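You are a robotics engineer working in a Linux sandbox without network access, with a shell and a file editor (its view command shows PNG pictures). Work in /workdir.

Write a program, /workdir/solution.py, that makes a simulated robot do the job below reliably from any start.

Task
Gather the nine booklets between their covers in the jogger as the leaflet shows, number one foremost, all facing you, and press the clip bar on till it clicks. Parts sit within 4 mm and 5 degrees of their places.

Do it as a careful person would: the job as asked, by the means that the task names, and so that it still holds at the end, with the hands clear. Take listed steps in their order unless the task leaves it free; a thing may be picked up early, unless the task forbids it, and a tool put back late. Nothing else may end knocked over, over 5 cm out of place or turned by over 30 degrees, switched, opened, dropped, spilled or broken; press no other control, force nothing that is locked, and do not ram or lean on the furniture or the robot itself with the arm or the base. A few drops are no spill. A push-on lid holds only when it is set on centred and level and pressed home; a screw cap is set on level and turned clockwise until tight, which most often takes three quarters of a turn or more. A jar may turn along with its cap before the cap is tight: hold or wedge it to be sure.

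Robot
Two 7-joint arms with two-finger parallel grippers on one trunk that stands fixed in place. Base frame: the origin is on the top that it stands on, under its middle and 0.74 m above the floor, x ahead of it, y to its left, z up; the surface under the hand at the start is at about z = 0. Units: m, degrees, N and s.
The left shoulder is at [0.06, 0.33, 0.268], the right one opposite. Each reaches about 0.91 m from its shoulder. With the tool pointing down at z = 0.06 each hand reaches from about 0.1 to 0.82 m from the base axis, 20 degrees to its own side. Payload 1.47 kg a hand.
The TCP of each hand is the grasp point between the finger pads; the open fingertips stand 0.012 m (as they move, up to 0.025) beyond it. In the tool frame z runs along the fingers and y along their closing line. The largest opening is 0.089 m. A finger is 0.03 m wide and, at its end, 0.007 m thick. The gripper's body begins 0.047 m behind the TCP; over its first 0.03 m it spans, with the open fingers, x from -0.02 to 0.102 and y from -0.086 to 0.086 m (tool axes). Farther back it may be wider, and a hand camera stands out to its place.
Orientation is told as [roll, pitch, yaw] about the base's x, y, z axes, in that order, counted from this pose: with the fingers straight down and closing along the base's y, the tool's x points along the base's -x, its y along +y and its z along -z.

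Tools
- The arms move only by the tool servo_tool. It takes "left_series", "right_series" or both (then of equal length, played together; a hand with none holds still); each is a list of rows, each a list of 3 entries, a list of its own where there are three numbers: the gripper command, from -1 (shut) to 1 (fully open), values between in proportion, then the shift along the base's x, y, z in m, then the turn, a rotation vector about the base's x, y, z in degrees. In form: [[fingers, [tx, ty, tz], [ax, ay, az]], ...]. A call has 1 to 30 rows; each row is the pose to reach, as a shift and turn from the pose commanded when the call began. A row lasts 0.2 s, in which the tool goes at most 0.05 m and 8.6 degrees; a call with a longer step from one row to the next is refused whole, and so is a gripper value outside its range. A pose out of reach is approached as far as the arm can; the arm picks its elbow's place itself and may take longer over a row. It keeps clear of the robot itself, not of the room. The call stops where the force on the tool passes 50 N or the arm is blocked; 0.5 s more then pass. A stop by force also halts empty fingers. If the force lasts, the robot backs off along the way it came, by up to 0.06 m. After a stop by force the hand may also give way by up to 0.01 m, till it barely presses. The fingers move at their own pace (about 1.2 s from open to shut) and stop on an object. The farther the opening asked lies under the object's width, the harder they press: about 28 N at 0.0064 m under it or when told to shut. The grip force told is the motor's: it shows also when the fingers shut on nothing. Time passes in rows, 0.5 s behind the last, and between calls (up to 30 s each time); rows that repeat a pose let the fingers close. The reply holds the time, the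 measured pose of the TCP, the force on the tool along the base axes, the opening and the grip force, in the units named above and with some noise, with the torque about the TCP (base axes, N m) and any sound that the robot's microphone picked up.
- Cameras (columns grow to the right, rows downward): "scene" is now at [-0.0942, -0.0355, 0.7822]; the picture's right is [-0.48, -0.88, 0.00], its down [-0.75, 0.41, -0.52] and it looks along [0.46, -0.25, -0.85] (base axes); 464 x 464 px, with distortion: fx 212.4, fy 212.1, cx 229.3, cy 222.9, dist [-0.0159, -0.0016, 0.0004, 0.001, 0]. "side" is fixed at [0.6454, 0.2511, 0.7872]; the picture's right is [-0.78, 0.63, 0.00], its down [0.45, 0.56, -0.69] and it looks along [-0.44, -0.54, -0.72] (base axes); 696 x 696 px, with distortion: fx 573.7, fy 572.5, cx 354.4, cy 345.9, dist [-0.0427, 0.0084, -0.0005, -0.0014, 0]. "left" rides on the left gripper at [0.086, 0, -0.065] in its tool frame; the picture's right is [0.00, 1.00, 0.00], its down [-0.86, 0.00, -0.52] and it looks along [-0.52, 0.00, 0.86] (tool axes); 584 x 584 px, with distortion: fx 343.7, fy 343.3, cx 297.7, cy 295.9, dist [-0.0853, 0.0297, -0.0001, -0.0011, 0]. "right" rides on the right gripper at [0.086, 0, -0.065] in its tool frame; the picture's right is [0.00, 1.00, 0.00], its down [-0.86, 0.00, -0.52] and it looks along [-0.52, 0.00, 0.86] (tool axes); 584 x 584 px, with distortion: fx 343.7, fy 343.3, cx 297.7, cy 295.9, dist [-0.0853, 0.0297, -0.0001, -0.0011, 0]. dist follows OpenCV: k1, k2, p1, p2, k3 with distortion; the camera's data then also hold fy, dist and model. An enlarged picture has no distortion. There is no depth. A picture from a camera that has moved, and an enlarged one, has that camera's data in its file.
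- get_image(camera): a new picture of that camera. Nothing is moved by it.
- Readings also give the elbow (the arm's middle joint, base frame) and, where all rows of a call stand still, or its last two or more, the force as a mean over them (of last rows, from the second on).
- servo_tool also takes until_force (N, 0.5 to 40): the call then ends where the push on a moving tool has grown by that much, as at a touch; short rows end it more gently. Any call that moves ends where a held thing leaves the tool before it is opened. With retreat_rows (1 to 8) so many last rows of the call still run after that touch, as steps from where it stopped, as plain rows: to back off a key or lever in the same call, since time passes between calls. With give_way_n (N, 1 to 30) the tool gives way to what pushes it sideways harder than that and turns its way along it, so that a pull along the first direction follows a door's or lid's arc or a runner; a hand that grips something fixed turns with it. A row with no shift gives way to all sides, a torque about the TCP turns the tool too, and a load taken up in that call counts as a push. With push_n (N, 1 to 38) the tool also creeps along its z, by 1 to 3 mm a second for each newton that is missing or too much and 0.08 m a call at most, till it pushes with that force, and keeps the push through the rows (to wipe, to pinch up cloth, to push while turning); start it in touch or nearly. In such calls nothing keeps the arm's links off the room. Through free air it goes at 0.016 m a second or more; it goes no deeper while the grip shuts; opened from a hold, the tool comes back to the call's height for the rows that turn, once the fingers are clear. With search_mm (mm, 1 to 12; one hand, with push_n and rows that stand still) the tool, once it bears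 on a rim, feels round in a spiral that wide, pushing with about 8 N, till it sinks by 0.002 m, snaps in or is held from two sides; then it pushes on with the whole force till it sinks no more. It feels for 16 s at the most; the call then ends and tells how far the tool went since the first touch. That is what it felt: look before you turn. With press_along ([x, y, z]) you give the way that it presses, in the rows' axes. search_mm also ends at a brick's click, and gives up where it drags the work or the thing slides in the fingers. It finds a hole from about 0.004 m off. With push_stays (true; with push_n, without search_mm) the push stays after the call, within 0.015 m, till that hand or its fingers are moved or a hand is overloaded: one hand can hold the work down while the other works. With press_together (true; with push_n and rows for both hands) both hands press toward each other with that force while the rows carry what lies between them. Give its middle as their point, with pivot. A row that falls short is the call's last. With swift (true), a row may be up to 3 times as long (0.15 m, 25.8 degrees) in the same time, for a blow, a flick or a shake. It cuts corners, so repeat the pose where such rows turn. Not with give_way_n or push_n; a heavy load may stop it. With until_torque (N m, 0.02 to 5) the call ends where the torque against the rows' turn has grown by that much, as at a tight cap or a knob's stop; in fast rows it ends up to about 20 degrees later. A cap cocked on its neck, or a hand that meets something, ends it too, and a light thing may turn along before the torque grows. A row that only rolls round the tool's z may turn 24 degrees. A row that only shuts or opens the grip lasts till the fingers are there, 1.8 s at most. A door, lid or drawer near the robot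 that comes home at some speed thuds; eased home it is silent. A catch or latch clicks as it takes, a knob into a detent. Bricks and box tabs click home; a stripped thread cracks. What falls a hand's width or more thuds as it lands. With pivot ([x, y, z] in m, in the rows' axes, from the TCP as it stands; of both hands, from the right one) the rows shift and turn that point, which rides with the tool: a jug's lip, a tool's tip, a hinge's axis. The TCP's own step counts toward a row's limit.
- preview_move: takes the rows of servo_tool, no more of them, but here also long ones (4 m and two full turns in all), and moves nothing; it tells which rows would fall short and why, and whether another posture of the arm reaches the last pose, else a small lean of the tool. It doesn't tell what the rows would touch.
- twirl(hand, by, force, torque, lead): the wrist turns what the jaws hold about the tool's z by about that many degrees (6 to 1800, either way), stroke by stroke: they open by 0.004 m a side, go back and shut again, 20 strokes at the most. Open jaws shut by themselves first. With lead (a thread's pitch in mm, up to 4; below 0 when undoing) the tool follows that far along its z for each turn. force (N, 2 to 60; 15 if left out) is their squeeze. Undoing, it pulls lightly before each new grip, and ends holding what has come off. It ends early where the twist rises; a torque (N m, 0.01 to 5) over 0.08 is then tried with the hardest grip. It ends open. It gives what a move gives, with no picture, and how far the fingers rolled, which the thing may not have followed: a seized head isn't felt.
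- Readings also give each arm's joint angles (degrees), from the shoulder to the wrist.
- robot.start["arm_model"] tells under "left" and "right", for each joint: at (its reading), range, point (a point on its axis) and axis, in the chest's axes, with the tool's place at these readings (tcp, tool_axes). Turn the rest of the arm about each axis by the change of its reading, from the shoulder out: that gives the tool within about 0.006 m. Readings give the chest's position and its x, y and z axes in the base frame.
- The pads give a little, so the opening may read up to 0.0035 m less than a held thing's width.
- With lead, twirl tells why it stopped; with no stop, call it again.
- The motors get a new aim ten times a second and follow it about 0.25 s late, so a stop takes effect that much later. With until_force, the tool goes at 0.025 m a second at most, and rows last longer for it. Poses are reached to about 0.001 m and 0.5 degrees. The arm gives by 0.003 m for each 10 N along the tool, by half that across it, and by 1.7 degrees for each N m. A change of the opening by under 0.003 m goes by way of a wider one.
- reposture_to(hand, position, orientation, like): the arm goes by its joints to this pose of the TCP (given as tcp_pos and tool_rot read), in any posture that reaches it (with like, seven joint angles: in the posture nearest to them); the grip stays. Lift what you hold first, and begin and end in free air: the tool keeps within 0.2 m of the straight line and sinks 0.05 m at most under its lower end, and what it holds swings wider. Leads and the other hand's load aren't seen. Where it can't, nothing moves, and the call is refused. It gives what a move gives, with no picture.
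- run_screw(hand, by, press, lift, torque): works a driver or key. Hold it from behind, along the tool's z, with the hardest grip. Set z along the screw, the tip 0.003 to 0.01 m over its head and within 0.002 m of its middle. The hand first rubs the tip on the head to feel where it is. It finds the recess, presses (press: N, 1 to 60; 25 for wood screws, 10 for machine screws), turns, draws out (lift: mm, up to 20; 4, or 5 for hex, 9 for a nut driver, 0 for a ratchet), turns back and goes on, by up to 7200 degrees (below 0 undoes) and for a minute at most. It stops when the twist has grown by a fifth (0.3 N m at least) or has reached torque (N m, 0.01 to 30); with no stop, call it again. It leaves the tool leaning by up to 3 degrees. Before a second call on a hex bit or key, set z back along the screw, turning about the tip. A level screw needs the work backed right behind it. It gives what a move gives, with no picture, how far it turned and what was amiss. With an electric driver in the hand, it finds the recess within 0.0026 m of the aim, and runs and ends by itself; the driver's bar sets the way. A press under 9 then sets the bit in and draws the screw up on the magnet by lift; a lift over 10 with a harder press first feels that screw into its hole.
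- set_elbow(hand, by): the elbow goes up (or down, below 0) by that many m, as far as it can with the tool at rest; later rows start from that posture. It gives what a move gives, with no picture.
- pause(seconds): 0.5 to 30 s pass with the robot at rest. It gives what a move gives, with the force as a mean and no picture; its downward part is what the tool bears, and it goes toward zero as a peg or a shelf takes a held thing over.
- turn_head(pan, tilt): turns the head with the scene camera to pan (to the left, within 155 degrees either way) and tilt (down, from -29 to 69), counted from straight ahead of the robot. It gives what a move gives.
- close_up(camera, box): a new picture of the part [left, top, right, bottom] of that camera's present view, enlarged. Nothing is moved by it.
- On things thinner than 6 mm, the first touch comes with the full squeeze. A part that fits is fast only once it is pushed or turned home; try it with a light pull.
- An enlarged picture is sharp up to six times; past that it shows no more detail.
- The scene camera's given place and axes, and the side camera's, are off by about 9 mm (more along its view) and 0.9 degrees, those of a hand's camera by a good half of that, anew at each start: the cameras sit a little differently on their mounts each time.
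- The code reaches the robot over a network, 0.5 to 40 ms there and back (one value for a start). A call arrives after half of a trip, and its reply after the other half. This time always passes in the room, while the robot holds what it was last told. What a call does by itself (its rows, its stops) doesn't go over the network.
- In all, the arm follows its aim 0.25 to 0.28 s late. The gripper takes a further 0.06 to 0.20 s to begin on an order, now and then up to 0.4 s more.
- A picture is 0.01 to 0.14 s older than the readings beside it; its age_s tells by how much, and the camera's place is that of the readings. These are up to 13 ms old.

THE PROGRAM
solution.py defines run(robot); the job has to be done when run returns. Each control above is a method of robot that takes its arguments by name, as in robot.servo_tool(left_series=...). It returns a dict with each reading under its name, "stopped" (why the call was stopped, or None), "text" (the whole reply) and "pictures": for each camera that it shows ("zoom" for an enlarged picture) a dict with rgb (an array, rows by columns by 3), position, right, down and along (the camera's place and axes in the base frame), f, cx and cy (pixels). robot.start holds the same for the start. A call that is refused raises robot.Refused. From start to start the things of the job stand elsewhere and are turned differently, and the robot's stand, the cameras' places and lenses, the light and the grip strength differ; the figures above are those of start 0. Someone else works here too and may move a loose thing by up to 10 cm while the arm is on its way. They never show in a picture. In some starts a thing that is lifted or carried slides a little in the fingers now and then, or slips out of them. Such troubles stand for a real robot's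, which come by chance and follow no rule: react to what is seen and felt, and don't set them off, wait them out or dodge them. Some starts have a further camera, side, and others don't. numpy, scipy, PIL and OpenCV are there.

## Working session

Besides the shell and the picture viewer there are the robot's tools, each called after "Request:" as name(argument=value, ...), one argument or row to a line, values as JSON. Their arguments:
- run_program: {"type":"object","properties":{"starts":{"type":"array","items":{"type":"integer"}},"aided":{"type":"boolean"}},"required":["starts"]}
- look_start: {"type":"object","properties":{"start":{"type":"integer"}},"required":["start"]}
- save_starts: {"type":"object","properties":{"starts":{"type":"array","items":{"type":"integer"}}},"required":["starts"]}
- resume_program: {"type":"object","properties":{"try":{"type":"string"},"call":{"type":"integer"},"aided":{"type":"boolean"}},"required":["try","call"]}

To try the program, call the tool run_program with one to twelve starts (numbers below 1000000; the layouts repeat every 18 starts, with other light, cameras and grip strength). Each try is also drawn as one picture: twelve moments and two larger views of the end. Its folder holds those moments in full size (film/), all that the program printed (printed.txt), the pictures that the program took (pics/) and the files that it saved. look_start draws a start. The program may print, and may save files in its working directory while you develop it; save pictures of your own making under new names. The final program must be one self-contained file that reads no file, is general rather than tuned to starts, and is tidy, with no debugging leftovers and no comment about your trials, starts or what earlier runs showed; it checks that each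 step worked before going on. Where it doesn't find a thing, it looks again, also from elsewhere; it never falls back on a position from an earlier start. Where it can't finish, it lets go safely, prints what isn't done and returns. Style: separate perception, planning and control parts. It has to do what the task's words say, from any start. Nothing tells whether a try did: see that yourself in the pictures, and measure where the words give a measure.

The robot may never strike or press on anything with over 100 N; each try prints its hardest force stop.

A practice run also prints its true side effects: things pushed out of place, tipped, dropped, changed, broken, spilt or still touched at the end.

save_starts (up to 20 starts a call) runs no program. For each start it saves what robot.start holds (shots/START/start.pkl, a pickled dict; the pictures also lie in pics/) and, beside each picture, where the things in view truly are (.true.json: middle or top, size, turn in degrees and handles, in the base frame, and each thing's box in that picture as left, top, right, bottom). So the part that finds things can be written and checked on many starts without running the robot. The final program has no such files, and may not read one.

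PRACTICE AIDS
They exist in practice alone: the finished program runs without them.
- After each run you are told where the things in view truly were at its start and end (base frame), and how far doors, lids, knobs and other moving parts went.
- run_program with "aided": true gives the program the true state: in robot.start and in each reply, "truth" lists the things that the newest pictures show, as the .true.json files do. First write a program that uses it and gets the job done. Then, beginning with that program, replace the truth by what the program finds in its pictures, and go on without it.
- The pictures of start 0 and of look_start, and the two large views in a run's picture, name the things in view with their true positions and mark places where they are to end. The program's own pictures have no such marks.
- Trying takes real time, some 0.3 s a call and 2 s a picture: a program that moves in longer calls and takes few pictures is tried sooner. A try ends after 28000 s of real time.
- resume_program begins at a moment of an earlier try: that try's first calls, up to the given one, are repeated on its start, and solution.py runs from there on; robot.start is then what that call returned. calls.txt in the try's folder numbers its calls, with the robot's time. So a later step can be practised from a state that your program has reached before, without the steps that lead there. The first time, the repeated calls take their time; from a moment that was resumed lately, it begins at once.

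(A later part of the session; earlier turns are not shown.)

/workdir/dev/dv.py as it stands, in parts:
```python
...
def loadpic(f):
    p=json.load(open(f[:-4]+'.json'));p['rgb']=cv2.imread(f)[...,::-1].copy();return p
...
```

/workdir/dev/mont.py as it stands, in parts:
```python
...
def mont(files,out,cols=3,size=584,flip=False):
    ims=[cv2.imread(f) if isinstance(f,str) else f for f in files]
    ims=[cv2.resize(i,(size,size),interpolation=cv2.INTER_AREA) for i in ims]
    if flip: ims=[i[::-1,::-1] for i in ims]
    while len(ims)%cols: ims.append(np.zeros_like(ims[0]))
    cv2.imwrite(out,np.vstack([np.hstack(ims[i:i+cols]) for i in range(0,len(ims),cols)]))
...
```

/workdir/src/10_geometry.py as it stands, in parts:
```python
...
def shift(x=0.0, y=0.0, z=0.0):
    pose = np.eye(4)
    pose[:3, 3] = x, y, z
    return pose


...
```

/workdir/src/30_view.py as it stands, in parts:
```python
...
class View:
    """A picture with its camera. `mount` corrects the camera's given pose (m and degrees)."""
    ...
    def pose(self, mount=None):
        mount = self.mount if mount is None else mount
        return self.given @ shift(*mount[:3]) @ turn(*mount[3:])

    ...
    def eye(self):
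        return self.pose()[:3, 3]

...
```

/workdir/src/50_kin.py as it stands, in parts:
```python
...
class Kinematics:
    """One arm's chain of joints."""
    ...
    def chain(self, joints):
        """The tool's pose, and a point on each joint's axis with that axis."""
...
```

```bash
cd /workdir && cat src/30_view.py src/50_kin.py src/60_arm.py
```

```text
# --------------------------------------------------------------------------------------
# Perception: cameras and the fitting of shapes to the edges in their pictures
# --------------------------------------------------------------------------------------

class View:
    """A picture with its camera. `mount` corrects the camera's given pose (m and degrees)."""

    def __init__(self, picture, mount, screens=()):
        self.image = np.asarray(picture["rgb"], np.float32)
        self.smooth = cv2.GaussianBlur(self.image, (0, 0), 0.8)
        self.size = np.array(self.image.shape[1::-1])
        self.given = np.eye(4)
        axes = np.array([picture["right"], picture["down"], picture["along"]], float).T
        self.given[:3, :3] = Rotation.from_matrix(axes).as_matrix()
        self.given[:3, 3] = picture["position"]
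        self.focal = np.array([picture["f"], picture.get("fy", picture["f"])])
        self.centre = np.array([picture["cx"], picture["cy"]])
        self.dist = np.array(picture.get("dist", np.zeros(5)), float)
        self.mount = mount
        self.screens = np.reshape(screens, (-1, 8, 3))

    def pose(self, mount=None):
        mount = self.mount if mount is None else mount
        return self.given @ shift(*mount[:3]) @ turn(*mount[3:])

    @property
    def eye(self):
        return self.pose()[:3, 3]

    def project(self, points, mount=None):
        pose = self.pose(mount)
        local = (points - pose[:3, 3]) @ pose[:3, :3]
        depth = np.maximum(local[..., 2], 1e-3)
        x, y = np.clip(local[..., 0] / depth, -3, 3), np.clip(local[..., 1] / depth, -3, 3)
        k1, k2, p1, p2, k3 = self.dist
        r2 = np.minimum(x * x + y * y, 3.0)
        radial = 1 + r2 * (k1 + r2 * (k2 + r2 * k3))
        bent = np.stack([x * radial + 2 * p1 * x * y + p2 * (r2 + 2 * x * x),
                         y * radial + 2 * p2 * x * y + p1 * (r2 + 2 * y * y)], -1)
        return bent * self.focal + self.centre

    def sees(self, points, solids=(), border=3):
        pixels = self.project(points)
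        seen = ((pixels > border) & (pixels < self.size - 1 - border)).all(-1)
        solids = np.concatenate([np.reshape(solids, (-1, 8, 3)), self.screens])
        if len(solids) and seen.any():
            seen[seen] = ~hidden(points[seen], self.eye, solids)
        return seen

    def sample(self, pixels, image=None):
        """The colours at an array of pixels with two leading axes."""
        pixels = pixels.astype(np.float32)
        return cv2.remap(self.smooth if image is None else image, pixels[..., 0], pixels[..., 1],
                         cv2.INTER_LINEAR, borderMode=cv2.BORDER_REPLICATE)


class EdgeMatches:
    """Points on the visible edges of some solids, each paired with the picture's edge near it."""

    SPACING = 5.0
    MIN_CONTRAST = 0.022

    def __init__(self, view, solids, others, reach):
        self.view = view
        ends = view.project(solids[:, EDGES].reshape(-1, 2, 3))
        counts = np.minimum(np.linalg.norm(ends[:, 1] - ends[:, 0], axis=1) / self.SPACING, 50).round().astype(int)
        self.edge = np.repeat(np.arange(len(counts)), counts)
        self.part = np.concatenate([(np.arange(n) + 0.5) / max(n, 1) for n in counts])
        seen = view.sees(self.points(solids), np.concatenate([solids, others]))
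        self.edge, self.part = self.edge[seen], self.part[seen]
        pixels = view.project(self.points(solids))
        tangent = unit(view.project(self.points(solids, 0.01)) - pixels)
        self.normal = tangent[:, ::-1] * (1, -1)
        offset, self.found = self._search(pixels, tangent, reach) if len(pixels) else (np.zeros(0), np.zeros(0, bool))
        self.target = pixels + offset[:, None] * self.normal

    def _search(self, pixels, tangent, reach):
        steps = np.arange(-reach - 1, reach + 1.01, 0.5)
        line = pixels[:, None] + steps[:, None] * self.normal[:, None]
        profile = np.mean([self.view.sample(line + t * tangent[:, None]) for t in (-2, 0, 2)], 0)
        slope = np.linalg.norm(profile[:, 2:] - profile[:, :-2], axis=-1)
        slope /= np.linalg.norm(profile, axis=-1).mean(1, keepdims=True) + 20
        before, middle, after = slope[:, :-2], slope[:, 1:-1], slope[:, 2:]
        peak = (middle >= before) & (middle > after) & (middle > self.MIN_CONTRAST)
        merit = peak * np.sqrt(np.minimum(middle, 0.12)) * np.exp(-(steps[2:-2] / reach) ** 2)
        best = (np.arange(len(pixels)), merit.argmax(1))
        bend = np.minimum(before[best] - 2 * middle[best] + after[best], -1e-9)
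        fraction = np.clip(0.5 * (before[best] - after[best]) / bend, -0.5, 0.5)
        return steps[2:-2][best[1]] + 0.5 * fraction, peak[best]

    def points(self, solids, ahead=0.0):
        ends = solids[:, EDGES].reshape(-1, 2, 3)[self.edge]
        return ends[:, 0] + (self.part + ahead)[:, None] * (ends[:, 1] - ends[:, 0])

    def errors(self, solids, mount=None):
        return ((self.view.project(self.points(solids), mount) - self.target) * self.normal).sum(1)


@dataclass
class Fit:
    values: np.ndarray
    support: float
    count: int


def fit_edges(views, build, guess, spread, others=(), reaches=(10, 6, 4, 2.5, 2), calibrate=False):
    """Adjust the values of the solids `build(values)` till their edges lie on those in the views.

    `spread` tells how far each value may plausibly be off. With `calibrate`, the mount that
    the views share is adjusted too. The fit's support is the share of edge points confirmed.
    """
    others = np.reshape(others, (-1, 8, 3))
    n = len(guess)
    mount = views[0].mount
    prior = np.r_[guess, np.zeros(6)] if calibrate else np.array(guess, float)
    scale = np.r_[spread, MOUNT_SPREAD] if calibrate else np.array(spread, float)
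    values = np.r_[guess, mount] if calibrate else prior.copy()

    def errors(matches, at):
        solids = build(at[:n])
        return np.concatenate([m.errors(solids, at[n:] if calibrate else None) for m in matches])

    for reach in reaches:
        matches = [EdgeMatches(view, build(values[:n]), others, reach) for view in views]
        found = np.concatenate([m.found for m in matches])
        if found.sum() < 8:
            return Fit(values[:n], 0.0, len(found))
        error = errors(matches, values)
        slopes = np.stack([(errors(matches, values + step) - error) / 1e-3 for step in np.diag(scale * 1e-3)], 1)
        change = np.zeros(len(values))
        for width in np.array([0.6, 0.4, 0.3, 0.25, 0.25]) * reach:
            weighted = slopes.T * (found / (1 + ((error + slopes @ change) / width) ** 2) ** 2 / (2 * reach))
            change = -np.linalg.solve(weighted @ slopes + np.eye(len(values)),
                                      weighted @ error + (values - prior) / scale)
        values = values + change * scale
        if calibrate:
            mount[:] = values[n:]
    confirmed = found & (np.abs(errors(matches, values)) < 1.2)
    return Fit(values[:n], float(confirmed.mean()), len(found))


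# --------------------------------------------------------------------------------------
# Planning: arm postures, grips and viewpoints
# --------------------------------------------------------------------------------------

class Kinematics:
    """One arm's chain of joints."""

    def __init__(self, model, chest):
        self.zero = np.array(model["at"], float)
        self.limits = np.array(model["range"], float)
        self.points = moved(chest, model["point"])
        self.axes = unit(np.array(model["axis"], float) @ chest[:3, :3].T)
        self.tool = chest @ shift(*model["tcp"]) @ turn(*rotation_vector(np.array(model["tool_axes"]).T))
        self.shoulder = self.points[0]

    def chain(self, joints):
        """The tool's pose, and a point on each joint's axis with that axis."""
        pose, points, axes = np.eye(4), [], []
        for point, axis, angle in zip(self.points, self.axes, joints - self.zero):
            points.append(moved(pose, point))
            axes.append(pose[:3, :3] @ axis)
            step = turn(*axis * angle)
            step[:3, 3] = point - step[:3, :3] @ point
            pose = pose @ step
        return pose @ self.tool, np.array(points), np.array(axes)

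    def solve(self, pose):
        """The elbow-up posture with an untwisted upper arm for a pose, or None out of reach."""
        out = pose[:3, 3] - 0.25 * pose[:3, 2] - self.shoulder
        heading = np.degrees(np.arctan2(out[1], out[0])) * np.sign(self.axes[0, 2])
        joints = np.array([heading, 0.0, 0.0, 95.0, 0.0, 85.0, 0.0])
        tool, _, axes = self.chain(joints)
        joints[6] = rotation_vector(pose[:3, :3] @ tool[:3, :3].T) @ axes[6]
        free = [0, 1, 3, 4, 5, 6]
        for _ in range(25):
            tool, points, axes = self.chain(joints)
            error = np.r_[pose[:3, 3] - tool[:3, 3], 0.3 * np.radians(rotation_vector(pose[:3, :3] @ tool[:3, :3].T))]
            if np.linalg.norm(error) < 5e-4:
                joints[6] = wrap(joints[6])
                return joints if self.slack(joints) > 0 else None
            slopes = np.c_[np.cross(axes, tool[:3, 3] - points), 0.3 * axes][free]
            step = np.degrees(np.linalg.solve(slopes @ slopes.T + 1e-4 * np.eye(6), slopes @ error))
            joints[free] += step * min(1.0, 25 / np.abs(step).max())
        return None

    def slack(self, joints):
        """Degrees left to the nearest joint limit."""
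        return np.minimum(joints - self.limits[:, 0], self.limits[:, 1] - joints).min()


# --------------------------------------------------------------------------------------
# Control: one arm
# --------------------------------------------------------------------------------------

class Arm:
    """Moves one hand and keeps its latest readings."""

    def __init__(self, robot, side):
        self.robot, self.side = robot, side
        chest = shift(*robot.start["chest position"])
        chest[:3, :3] = np.array(robot.start["chest axes"]).T
        self.kinematics = Kinematics(robot.start["arm_model"][side], chest)
        self.mount = np.zeros(6)
        self._read(robot.start)
        self.aim = self.pose
        self.opening = 0.0 if self.squeeze > 5 else min(self.width, FULL_OPENING)

    def _read(self, reply):
        self.pose = shift(*reply[self.side + "_tcp_pos"])
        rotation = Rotation.from_euler("xyz", reply[self.side + "_tool_rot"], degrees=True)
        self.pose[:3, :3] = rotation.as_matrix() @ TOOL_DOWN[:3, :3]
        self.joints = np.array(reply[self.side + "_joint angles"], float)
        self.force = np.array(reply[self.side + "_force"], float)
        self.width = reply[self.side + "_width"]
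        self.squeeze = reply[self.side + "_finger_force"]
        return reply

    def _servo(self, poses, **options):
        fingers = float(np.clip(2 * self.opening / FULL_OPENING - 1, -1, 1))
        rows = [[fingers, (pose[:3, 3] - self.aim[:3, 3]).tolist(),
                 rotation_vector(pose[:3, :3] @ self.aim[:3, :3].T).tolist()] for pose in poses]
        reply = self._read(self.robot.servo_tool(**{self.side + "_series": rows}, **options))
        if reply["stopped"] and "row's line" in reply["stopped"]:
            way = [pose for a, b in zip([self.aim] + poses, poses) for pose in between(a, b, 0.0002)]
            self.aim = min(way, key=lambda pose: np.linalg.norm(pose[:3, 3] - self.pose[:3, 3]))
        elif reply["stopped"] or "out of reach" in reply["text"]:
            self.aim = self.pose
        else:
            self.aim = poses[-1]
        return reply

    def move(self, *goals, step=0.035, rest=2, **options):
        """Go through the goals in straight lines, easing into the last."""
        poses = [self.aim]
        for goal in goals:
            poses += between(poses[-1], goal, step)
        poses = poses[1:-1] + [blend(poses[-2], poses[-1], part) for part in (0.6, 0.9)] + [goals[-1]] * (1 + rest)
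        for first in range(0, len(poses), 30):
            reply = self._servo(poses[first:first + 30], **options)
            if reply["stopped"]:
                break
        return reply

    def travel(self, goal):
        joints = self.kinematics.solve(goal)
        angles = Rotation.from_matrix(goal[:3, :3] @ TOOL_DOWN[:3, :3]).as_euler("xyz", degrees=True)
        self.aim = goal
        return self._read(self.robot.reposture_to(hand=self.side, position=goal[:3, 3].tolist(),
                                                  orientation=angles.tolist(), like=joints.tolist()))

    def set_fingers(self, opening):
        self.opening = opening
        return self._servo([self.aim] * 3)


def blend(start, goal, part):
    pose = turn(*rotation_vector(goal[:3, :3] @ start[:3, :3].T) * part) @ start
    pose[:3, 3] = start[:3, 3] + (goal[:3, 3] - start[:3, 3]) * part
    return pose


def gap(start, goal):
    """The distance and the angle between two poses."""
    return np.linalg.norm(goal[:3, 3] - start[:3, 3]), np.linalg.norm(rotation_vector(goal[:3, :3] @ start[:3, :3].T))


def between(start, goal, step):
    """Evenly spaced poses from just after the start up to the goal."""
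    distance, angle = gap(start, goal)
    count = max(1, int(np.ceil(max(distance / step, angle / min(7.0, 350 * step)))))
    return [blend(start, goal, (i + 1) / count) for i in range(count)]
```

```bash
cd /workdir && cat dev/dv.py dev/trace.py dev/aided1.py dev/t3.py dev/mont.py
```

```text
import glob,json,pickle,cv2,numpy as np,os,sys,time
from dataclasses import dataclass
from scipy.spatial.transform import Rotation
np.set_printoptions(precision=4,suppress=True,linewidth=170)
MOUNT_SPREAD=np.array([.005,.005,.007,.5,.5,.5])
for f in sorted(glob.glob('/workdir/src/*.py')): exec(compile(open(f).read(),f,'exec'))
from mont import mont
def loadpic(f):
    p=json.load(open(f[:-4]+'.json'));p['rgb']=cv2.imread(f)[...,::-1].copy();return p
def overlay(view,solids,others=(),k=2,gain=1.5,reach=2):
    im=cv2.resize(np.clip(view.image[...,::-1]*gain,0,255).astype(np.uint8),None,fx=k,fy=k,interpolation=cv2.INTER_CUBIC)
    m=EdgeMatches(view,solids,np.reshape(others,(-1,8,3)),reach)
    ok=m.found&(abs(m.errors(solids))<1.2)
    for p,o in zip(view.project(m.points(solids)),ok):
        cv2.circle(im,tuple(int(v) for v in np.round(((p+.5)*k-.5)*16)),20,(0,255,0) if o else (0,0,255),-1,cv2.LINE_AA,4)
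    for s in view.screens:
        for a,b in EDGES:
            q=view.project(np.linspace(s[a],s[b],10))
            cv2.polylines(im,[np.round((q+.5)*k-.5).astype(np.int32)],False,(255,128,0),1)
    return im
def truth(start):
    T={}
    for f in glob.glob(f'/workdir/shots/{start%18}/pics/*.true.json'):
        for t in json.load(open(f))['things']: T[t['name']]=t
    return T


class _Trace:
    def __init__(s, robot):
        s._r = robot; s.start = robot.start; s.Refused = robot.Refused; s.n = 0; s.f = open('trace.txt', 'w')
    def __getattr__(s, name):
        fn = getattr(s._r, name)
        def call(**kw):
            s.n += 1
            h = kw.get('hand') or ('left' if 'left_series' in kw else 'right' if 'right_series' in kw else None)
            opt = {k: (np.round(v, 3).tolist() if isinstance(v, list) else v) for k, v in kw.items() if not k.endswith('series') and k not in ('hand', 'position', 'orientation', 'like')}
            try: o = fn(**kw)
            except s.Refused as e:
                print(s.n, name, h, 'REFUSED', e, {k: np.round(v, 3).tolist() for k, v in kw.items() if k in ('position', 'orientation', 'like')}, file=s.f, flush=True); raise
            note = [l for l in o['text'].split('\n') if not l.startswith(('left_', 'right_', 'chest', 'clock', 'head', 'taken')) and 'joints allow' not in l and 'of its own' not in l]
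            if 'clock' in o and h:
                print(s.n, name[:5], h[0], o['clock'], opt or '', *[str(o[h + '_' + k]).replace(' ', '') for k in ('tcp_pos', 'tool_rot', 'force', 'torque', 'width', 'finger_force')], str([round(a) for a in o[h + '_joint angles']]).replace(' ', ''), 'STOP' if o['stopped'] else '', [n[:130].split('; the comm')[0] for n in note] or '', file=s.f, flush=True)
            else: print(s.n, name, opt, note or '', file=s.f, flush=True)
            return o
        return call


_run = run
def run(robot):
    import builtins
    t = _Trace(robot)
    def pr(*a, **k):
        builtins.print(*a, **k)
        if 'file' not in k: builtins.print('#', *a, file=t.f, flush=True)
    globals()['print'] = pr
    np.set_printoptions(precision=4, suppress=True, linewidth=200)
    _run(t)
def run(robot):
    T={t['name'].split()[0]:t for t in robot.start['truth']}
    A={s:Arm(robot,s) for s in('left','right')}
    pl=lambda t:on_table([*t['centre'][:2],t['yaw']])
    tray=on_table([.3498,-.0974,-68.77])@TRAY
    park={'left':shift(.33,.52,.47)@turn(z=90)@TOOL_DOWN,'right':shift(.36,-.40,.47)@turn(z=-90)@TOOL_DOWN}
    for s,a in A.items():
        a.move(shift(z=.47-a.pose[2,3])@a.pose)
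        a.travel(park[s])
        a.set_fingers(.016)
    depth=0
    def err():
        E=np.linalg.inv(a.aim)@a.pose
        return np.round(np.r_[E[:3,3]*1e3,rotation_vector(E)],1)
    for i,n in enumerate('back cells tissues computing statistics rainfall chemistry banking biology plants front'.split()):
        t=T[n];th=COVER_THICKNESS if n in('back','front') else BOOKLET_THICKNESS
        a=A['right'];rest=[1,3,6][i%3]
        S=shift(z=.1125)@pl(t)@turn(x=-5.2)@shift(z=-.105)
        put=lambda y,z,k=12:tray@shift(0,-depth-th/2+y,z)@turn(x=k)
        G=shift(z=.21)@TOOL_DOWN
        up=next(P for P in [S@shift(z=.235)@G@turn(y=k) for k in (0,10,-10,20,-20,30,-30)] if (q:=a.kinematics.solve(P)) is not None and q[3]>35)
        a.travel(S@shift(z=.09)@G);e0=err()
        a.move(S@G,step=.02,rest=rest);e1=err();a.set_fingers(0);e2=err();w=a.width
        a.move(S@shift(z=.06)@G,up,rest=0)
        a.travel(put(-.04,.23,20)@G)
        a.move(put(-.015,.09)@G,rest=rest);e3=err()
        a.move(put(-.012,.012)@G,put(.001,.004)@G,step=.015)
        a.move(put(.001,-.003)@G,step=.001,until_force=2.5)
        print(n,rest,w,e0,e1,e2,e3,'touch',(np.linalg.inv(tray)@a.pose@np.linalg.inv(G))[:3,3],round(depth+th/2,4))
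        a.set_fingers(.016)
        a.move(put(0,.014,7)@G,put(0,.032,7)@G,step=.005,rest=0)
        a.move(put(-.0,.09,7)@G)
        depth+=th
        if n in('front','tissues'): a.move(put(depth/2,.07,0)@G);robot.get_image(camera=a.side);robot.close_up(camera=a.side,box=[240,50,356,166])
    B=on_table([.177,-.0275,-98])
    G=max([shift(z=.028)@turn(z=f)@TOOL_DOWN for f in (0,180)],key=lambda G:-abs(a.kinematics.solve(B@G)[6]))
    a.travel(shift(z=.3)@B@G);a.opening=.055;a.move(shift(z=.1)@B@G);robot.get_image(camera=a.side)
    a.move(B@G,step=.015);a.set_fingers(0);a.move(shift(z=.28)@B@G);robot.get_image(camera=a.side)
    on=lambda z:tray@shift(0,-depth/2,.21+BAR_WALL-BAR_HEIGHT+z)@G
    a.travel(on(.08));a.move(on(.026),step=.015,rest=4);robot.get_image(camera=a.side);robot.close_up(camera='scene',box=[100,150,290,340])
    for F in (4,10,15):
        o=a.move(on(-.008),step=.0015,until_force=F)
        print(F,(np.linalg.inv(on(0))@a.pose)[:3,3])
        if 'click' in o['text']:break
    a.set_fingers(.055);a.move(on(.10));robot.get_image(camera=a.side)
    a.travel(park['right']);robot.close_up(camera='scene',box=[100,150,290,340])
def run(robot):
    A={s:Arm(robot,s) for s in('left','right')}
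    H={s:shift(.33,np.sign(a.kinematics.shoulder[1])*.27,.5)@turn(z=180)@turn(y=28)@TOOL_DOWN for s,a in A.items()}
    for s,a in sorted(A.items(),key=lambda i:i[1].pose[1,3]*np.sign(i[1].kinematics.shoulder[1])):
        P=shift(z=.42-a.pose[2,3])@a.pose
        d=H[s][:3,3]-P[:3,3];d*=min(1,.12/np.linalg.norm(d))
        a.move(shift(*d)@P,rest=0);a.travel(H[s])
    for s,a in A.items():
        a.move(a.aim)
        robot.get_image(camera=s)
import cv2,numpy as np,sys
def mont(files,out,cols=3,size=584,flip=False):
    ims=[cv2.imread(f) if isinstance(f,str) else f for f in files]
    ims=[cv2.resize(i,(size,size),interpolation=cv2.INTER_AREA) for i in ims]
    if flip: ims=[i[::-1,::-1] for i in ims]
    while len(ims)%cols: ims.append(np.zeros_like(ims[0]))
    cv2.imwrite(out,np.vstack([np.hstack(ims[i:i+cols]) for i in range(0,len(ims),cols)]))
if __name__=='__main__':
    mont(sys.argv[5:],sys.argv[1],int(sys.argv[2]),int(sys.argv[3]),int(sys.argv[4]))
```

```bash
cd /workdir && ls runs/010_start0 runs/010_start0/pics && cat runs/010_start0/trace.txt && cat runs/010_start0/pics/*left.json | tail -c 900; echo; python3 dev/mont.py v/a.png 4 480 0 $(for s in 0 1 14 16; do ls runs/010_start$s/pics/*left.png | tail -1;  ls runs/010_start$s/pics/*right.png | tail -1; done); cat shots/0/pics/*scene.true.json | head -c 2500; nproc; free -g
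```

```text
runs/010_start0:
calls.txt
film
film.png
pics
printed.txt
solution.py
trace.txt

runs/010_start0/pics:
000_left.json
000_left.png
000_right.json
000_right.png
000_scene.json
000_scene.png
000_side.json
000_side.png
008_left.json
008_left.png
010_right.json
010_right.png
1 servo l 2.0  [0.3676,0.0706,0.4492] [-0.1,0.0,0.1] [0.4,-0.5,-0.7] [-0.02,-0.01,-0.01] 0.0887 0.0 [40,-10,1,91,0,99,-140]  
2 repos l 5.8  [0.3297,0.2698,0.5003] [0.1,28.0,-179.8] [0.5,-0.2,-0.6] [-0.01,0.02,-0.02] 0.0887 0.1 [19,-51,1,121,-9,84,19]  
3 servo r 7.7  [0.1275,-0.6265,0.4383] [-0.1,0.0,0.0] [-1.0,-0.7,-0.4] [0.03,0.0,-0.02] 0.0888 0.0 [-76,-29,-1,109,0,100,103]  
4 repos r 10.3  [0.3301,-0.2692,0.4997] [0.1,28.0,-179.9] [-0.4,-0.3,-0.1] [0.0,-0.01,-0.01] 0.0888 0.1 [20,-51,1,121,-9,84,19]  
5 servo l 11.8  [0.3302,0.27,0.5] [0.0,28.0,-180.0] [0.5,0.5,-0.1] [0.0,-0.02,0.03] 0.0887 0.1 [19,-51,1,121,-9,84,19]  
6 get_image {'camera': 'left'} 
7 servo r 13.4  [0.3303,-0.2696,0.4996] [0.0,28.0,179.9] [0.2,-0.2,0.3] [0.0,0.03,0.03] 0.0888 0.1 [20,-51,0,121,-9,84,19]  
8 get_image {'camera': 'right'} 
{"position": [0.304, -0.0445, 0.3978], "right": [0.0002, 1.0, 0.0002], "down": [0.8561, -0.0002, 0.5169], "along": [0.5169, 0.0001, -0.8561], "f": 343.7, "cx": 297.7, "cy": 295.9, "fy": 343.3, "dist": [-0.0853, 0.0297, -0.0001, -0.0011, 0], "model": "radial", "age_s": 0.016}{"position": [0.377, 0.2701, 0.5977], "right": [-0.0002, -1.0, 0.0], "down": [-0.9985, 0.0001, 0.0555], "along": [-0.0555, -0.0, -0.9985], "f": 343.7, "cx": 297.7, "cy": 295.9, "fy": 343.3, "dist": [-0.0853, 0.0297, -0.0001, -0.0011, 0], "model": "radial", "age_s": 0.039}
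{"time_s": 0.0, "things": [{"name": "paper jogger", "centre": [0.378, -0.243, 0.082], "size": [0.2, 0.162, 0.163], "yaw": -86.0, "tilt": 0, "foot_top_z": [0.0, 0.163], "box": [193, 178, 251, 241]}, {"name": "back cover", "centre": [0.265, -0.48, 0.113], "size": [0.148, 0.002, 0.21], "yaw": -92.0, "tilt": 6, "foot_top_z": [0.008, 0.217]}, {"name": "cells booklet", "centre": [0.395, -0.015, 0.113], "size": [0.148, 0.002, 0.21], "yaw": -89.0, "tilt": 5, "foot_top_z": [0.008, 0.217], "box": [133, 194, 179, 218]}, {"name": "tissues booklet", "centre": [0.229, -0.478, 0.113], "size": [0.148, 0.002, 0.21], "yaw": -92.0, "tilt": 5, "foot_top_z": [0.008, 0.217]}, {"name": "computing booklet", "centre": [0.467, -0.014, 0.113], "size": [0.148, 0.002, 0.21], "yaw": -89.0, "tilt": 5, "foot_top_z": [0.008, 0.217], "box": [127, 180, 171, 203]}, {"name": "statistics booklet", "centre": [0.157, -0.475, 0.113], "size": [0.148, 0.002, 0.21], "yaw": -92.0, "tilt": 5, "foot_top_z": [0.008, 0.217]}, {"name": "rainfall booklet", "centre": [0.337, -0.483, 0.113], "size": [0.148, 0.002, 0.21], "yaw": -92.0, "tilt": 5, "foot_top_z": [0.008, 0.217], "box": [260, 163, 285, 193]}, {"name": "chemistry booklet", "centre": [0.323, -0.017, 0.113], "size": [0.148, 0.002, 0.21], "yaw": -89.0, "tilt": 5, "foot_top_z": [0.008, 0.217], "box": [140, 209, 194, 255]}, {"name": "banking booklet", "centre": [0.301, -0.482, 0.113], "size": [0.148, 0.002, 0.21], "yaw": -92.0, "tilt": 5, "foot_top_z": [0.008, 0.217], "box": [267, 172, 283, 185]}, {"name": "biology booklet", "centre": [0.431, -0.015, 0.113], "size": [0.148, 0.002, 0.21], "yaw": -89.0, "tilt": 5, "foot_top_z": [0.008, 0.217], "box": [131, 187, 174, 211]}, {"name": "plants booklet", "centre": [0.193, -0.477, 0.113], "size": [0.148, 0.002, 0.21], "yaw":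 -92.0, "tilt": 5, "foot_top_z": [0.008, 0.217]}, {"name": "front cover", "centre": [0.36, -0.016, 0.113], "size": [0.148, 0.002, 0.21], "yaw": -89.0, "tilt": 6, "foot_top_z": [0.008, 0.217], "box": [137, 201, 182, 226]}, {"name": "clip bar", "centre": [0.182, -0.136, 0.011], "size": [0.159, 0.036, 0.022], "yaw": -63.0, "tilt": 0, "foot_top_z": [0.0, 0.022], "box": [205, 246, 235, 283]}, {"name": "short slotted stand", "centre": [0.387, -0.016, 0.024], "size": [0.166, 0.184, 0.048], "yaw": -89.0, "tilt": 0, "foot_top_z": [0.0, 0.048], "box": [152, 225, 199, 264]}, {"name": "leaflet", "centre": [0.6, -0.102, 0.133], "size": [0.42, 0.193, 0.265], "yaw": -89.0, "tilt": 0, "foot_top_z": [0.0, 02
               total        used        free      shared  buff/cache   available
Mem:               3           0           3           0           0           3
Swap:              0           0           0
```

View /workdir/v/a.png

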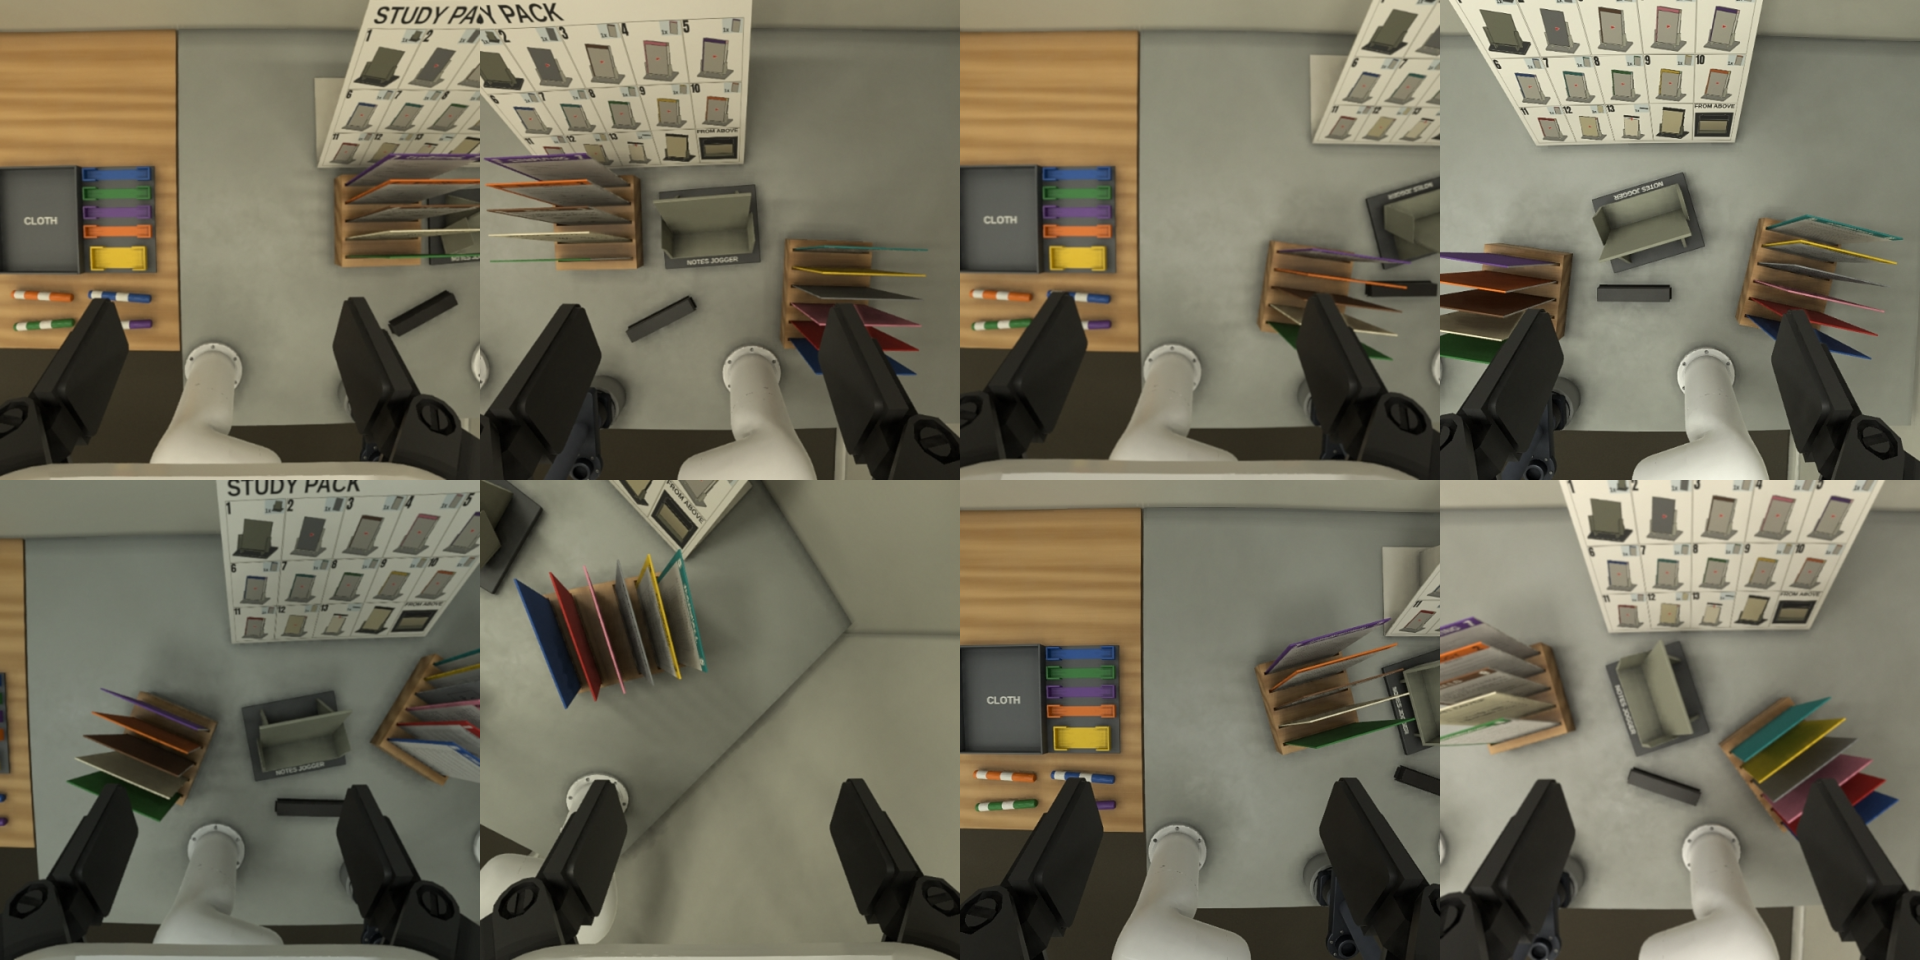

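```bash
cd /workdir && cat runs/010_start14/trace.txt runs/010_start14/printed.txt; ls runs/010_start14/pics; cat runs/010_start14/pics/0*right.json; echo; cat runs/010_start14/calls.txt; python3 - <<'E'
import pickle,numpy as np
for s in range(18):
    d=pickle.load(open(f'shots/{s}/start.pkl','rb'))
    print(s,d['left_tcp_pos'],d['left_tool_rot'],d['right_tcp_pos'],d['right_tool_rot'],list(d['pictures']))
E
```

```text
1 servo r 2.2  [0.4095,-0.124,0.4546] [0.0,0.0,0.0] [0.4,-0.1,-0.2] [-0.01,0.01,0.07] 0.0888 0.0 [20,-9,9,89,1,100,-151]  
2 repos r 5.2  [0.3533,-0.2321,0.497] [16.2,13.0,-129.0] [0.2,0.0,0.2] [0.02,-0.02,0.02] 0.0888 0.1 [20,-40,3,112,-6,88,-28] STOP ['the right forearm leant on something, up to 22 N', 'stops so far: 1', 'stopped (right hand): the arm was blocked']
3 servo l 7.4  [0.4006,0.3361,0.4634] [0.0,-0.1,0.0] [-0.5,-0.7,0.0] [-0.01,-0.02,0.01] 0.0888 0.1 [-43,-25,29,98,12,104,166]  ['stops so far: 1']
4 repos l 10.9  [0.3305,0.2704,0.5] [0.0,27.8,-180.0] [0.3,0.0,-1.0] [0.03,0.0,0.01] 0.0888 0.1 [19,-51,0,121,-9,84,18]  ['stops so far: 1']
5 servo l 12.5  [0.3305,0.2702,0.4999] [0.0,27.8,-179.9] [0.2,-0.2,-0.3] [-0.02,-0.01,0.02] 0.0888 0.1 [19,-51,1,121,-9,84,18]  ['stops so far: 1']
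6 get_image {'camera': 'left'} 
7 servo r 14.0  [0.3535,-0.2319,0.4971] [16.2,12.9,-128.9] [-0.9,-0.2,-0.4] [0.03,0.02,-0.04] 0.0888 0.0 [20,-40,3,112,-6,88,-28]  ['stops so far: 1']
8 get_image {'camera': 'right'} 
000_left.json
000_left.png
000_right.json
000_right.png
000_scene.json
000_scene.png
000_side.json
000_side.png
008_left.json
008_left.png
010_right.json
010_right.png
{"position": [0.3769, -0.0199, 0.3854], "right": [0.0006, 1.0, -0.0009], "down": [0.8565, -0.0001, 0.5162], "along": [0.5162, -0.001, -0.8565], "f": 343.7, "cx": 297.7, "cy": 295.9, "fy": 343.3, "dist": [-0.0853, 0.0297, -0.0001, -0.0011, 0], "model": "radial", "age_s": 0.02}{"position": [0.3842, -0.1661, 0.5765], "right": [0.7079, -0.6516, 0.2725], "down": [-0.7061, -0.6442, 0.2939], "along": [-0.0159, -0.4004, -0.9162], "f": 343.7, "cx": 297.7, "cy": 295.9, "fy": 343.3, "dist": [-0.0853, 0.0297, -0.0001, -0.0011, 0], "model": "radial", "age_s": 0.028}
1 2.2 s servo_tool
2 5.2 s reposture_to
3 7.4 s servo_tool
4 10.9 s reposture_to
5 12.5 s servo_tool
6 12.5 s get_image
7 14.0 s servo_tool
8 14.1 s get_image
0 [0.3892, -0.0443, 0.3332] [0.0, 0.0, 0.0] [0.0682, -0.7305, 0.3514] [0.0, 0.0, 0.0] ['scene', 'right', 'left', 'side']
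1 [0.4625, -0.0192, 0.2872] [0.0, 0.0, 0.0] [0.0688, -0.7305, 0.3763] [0.0, 0.0, 0.0] ['scene', 'right', 'left', 'side']
2 [0.4983, 0.0217, 0.3534] [0.0, 0.0, 0.0] [0.3344, -0.32, 0.348] [0.0, 0.0, 0.0] ['scene', 'right', 'left', 'side']
3 [0.4627, -0.0079, 0.3711] [0.0, 0.0, 0.0] [0.1864, -0.71, 0.2947] [0.0, 0.0, 0.0] ['scene', 'right', 'left', 'side']
4 [0.3842, -0.076, 0.3728] [0.0, 0.0, 0.0] [0.1861, -0.7102, 0.2914] [0.0, 0.0, 0.0] ['scene', 'right', 'left', 'side']
5 [0.4627, -0.0181, 0.3613] [0.0, 0.0, 0.0] [0.1862, -0.7101, 0.3435] [0.0, 0.0, 0.0] ['scene', 'right', 'left', 'side']
6 [0.4903, -0.0282, 0.2981] [0.0, 0.0, 0.1] [0.343, -0.4855, 0.351] [0.0, 0.0, 0.0] ['scene', 'right', 'left', 'side']
7 [0.4626, -0.0082, 0.3387] [0.0, 0.0, 0.0] [0.38, -0.5159, 0.3607] [0.0, 0.0, 0.1] ['scene', 'right', 'left', 'side']
8 [0.3179, 0.0404, 0.3791] [0.0, 0.0, 0.0] [0.4572, -0.4614, 0.322] [0.0, -0.1, 0.1] ['scene', 'right', 'left', 'side']
9 [0.3881, -0.0532, 0.3312] [0.0, 0.0, 0.0] [0.3859, -0.5412, 0.28] [0.0, 0.0, 0.0] ['scene', 'right', 'left', 'side']
10 [0.4537, -0.0908, 0.2752] [0.0, 0.0, 0.0] [0.3829, -0.5139, 0.2971] [0.0, 0.0, 0.0] ['scene', 'right', 'left', 'side']
11 [0.5179, 0.0055, 0.283] [0.0, 0.0, 0.1] [0.161, -0.6059, 0.3798] [0.0, 0.0, 0.0] ['scene', 'right', 'left', 'side']
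12 [0.3891, -0.0439, 0.3322] [0.0, 0.0, 0.1] [0.3619, -0.5285, 0.3214] [0.0, 0.0, 0.0] ['scene', 'right', 'left', 'side']
13 [0.4624, -0.0135, 0.3637] [0.0, 0.0, 0.0] [0.3859, -0.5114, 0.2903] [0.0, 0.0, 0.0] ['scene', 'right', 'left', 'side']
14 [0.482, 0.4117, 0.3092] [0.0, 0.0, 0.0] [0.4624, -0.0199, 0.3211] [0.0, 0.0, 0.0] ['scene', 'right', 'left', 'side']
15 [0.454, -0.0897, 0.2829] [0.0, 0.0, 0.0] [0.1862, -0.7102, 0.2781] [0.0, 0.0, 0.0] ['scene', 'right', 'left', 'side']
16 [0.3888, -0.046, 0.3262] [0.0, 0.0, 0.1] [0.3553, -0.5333, 0.3213] [0.0, 0.0, 0.0] ['scene', 'right', 'left', 'side']
17 [0.3904, -0.0317, 0.3171] [0.0, 0.0, 0.0] [0.3681, -0.5243, 0.3447] [0.0, 0.0, 0.0] ['scene', 'right', 'left', 'side']
```

```bash
cd /workdir && python3 - <<'E'
import sys;sys.path.insert(0,'dev')
from dv import *
p=loadpic('runs/010_start14/pics/010_right.png');v=View(p,np.zeros(6))
def ray(v,px,z=0):
    u=cv2.undistortPoints(np.array([[px]],float),np.array([[v.focal[0],0,v.centre[0]],[0,v.focal[1],v.centre[1]],[0,0,1]]),v.dist)[0,0]
    d=v.pose()[:3,:3]@np.r_[u,1];return v.eye+d*(z-v.eye[2])/d[2]
k=584/480
for px in [(370*k,145*k),(150*k,372*k),(280*k,3*k)]: print(ray(v,px))
import pickle
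d=pickle.load(open('shots/14/start.pkl','rb'))
ch=shift(*d['chest position']);K=Kinematics(d['arm_model']['right'],ch)
print(K.chain(np.array([20,-40,3,112,-6,88,-28.]))[1])
print(K.chain(np.array(d['right_joint angles']))[1])
print(K.limits)
mont(['shots/14/pics/000_scene.png','shots/14/pics/000_side.png',sorted(glob.glob('runs/010_start14/film/*'))[-1],sorted(glob.glob('runs/010_start14/film/*'))[5]],'v/a.png',2,700)
print(sorted(glob.glob('runs/010_start14/film/*')))
E
```

```text
[ 0.7436 -0.4664  0.    ]
[-0.0054 -0.4822  0.    ]
[ 0.7425 -0.1205  0.    ]
[[ 0.06   -0.3299  0.2679]
 [ 0.06   -0.3299  0.2679]
 [-0.117  -0.3944  0.4924]
 [-0.0803 -0.378   0.526 ]
 [ 0.1968 -0.2579  0.7054]
 [ 0.1968 -0.2579  0.7054]
 [ 0.298  -0.2294  0.6409]]
[[ 0.06   -0.3299  0.2679]
 [ 0.06   -0.3299  0.2679]
 [ 0.0868 -0.3174  0.5594]
 [ 0.1276 -0.2848  0.5543]
 [ 0.4027 -0.0669  0.5679]
 [ 0.4027 -0.0669  0.5679]
 [ 0.4621 -0.0195  0.4707]]
[[-175.  175.]
 [-116.  118.]
 [-175.  175.]
 [  -3.  181.]
 [-175.  175.]
 [ -95.  178.]
 [-175.  175.]]
['runs/010_start14/film/00_0s.png', 'runs/010_start14/film/01_0s.png', 'runs/010_start14/film/02_5s.png', 'runs/010_start14/film/03_5s.png', 'runs/010_start14/film/04_5s.png', 'runs/010_start14/film/05_5s.png', 'runs/010_start14/film/06_11s.png', 'runs/010_start14/film/07_11s.png', 'runs/010_start14/film/08_11s.png', 'runs/010_start14/film/09_11s.png', 'runs/010_start14/film/10_14s.png', 'runs/010_start14/film/11_14s.png']
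```

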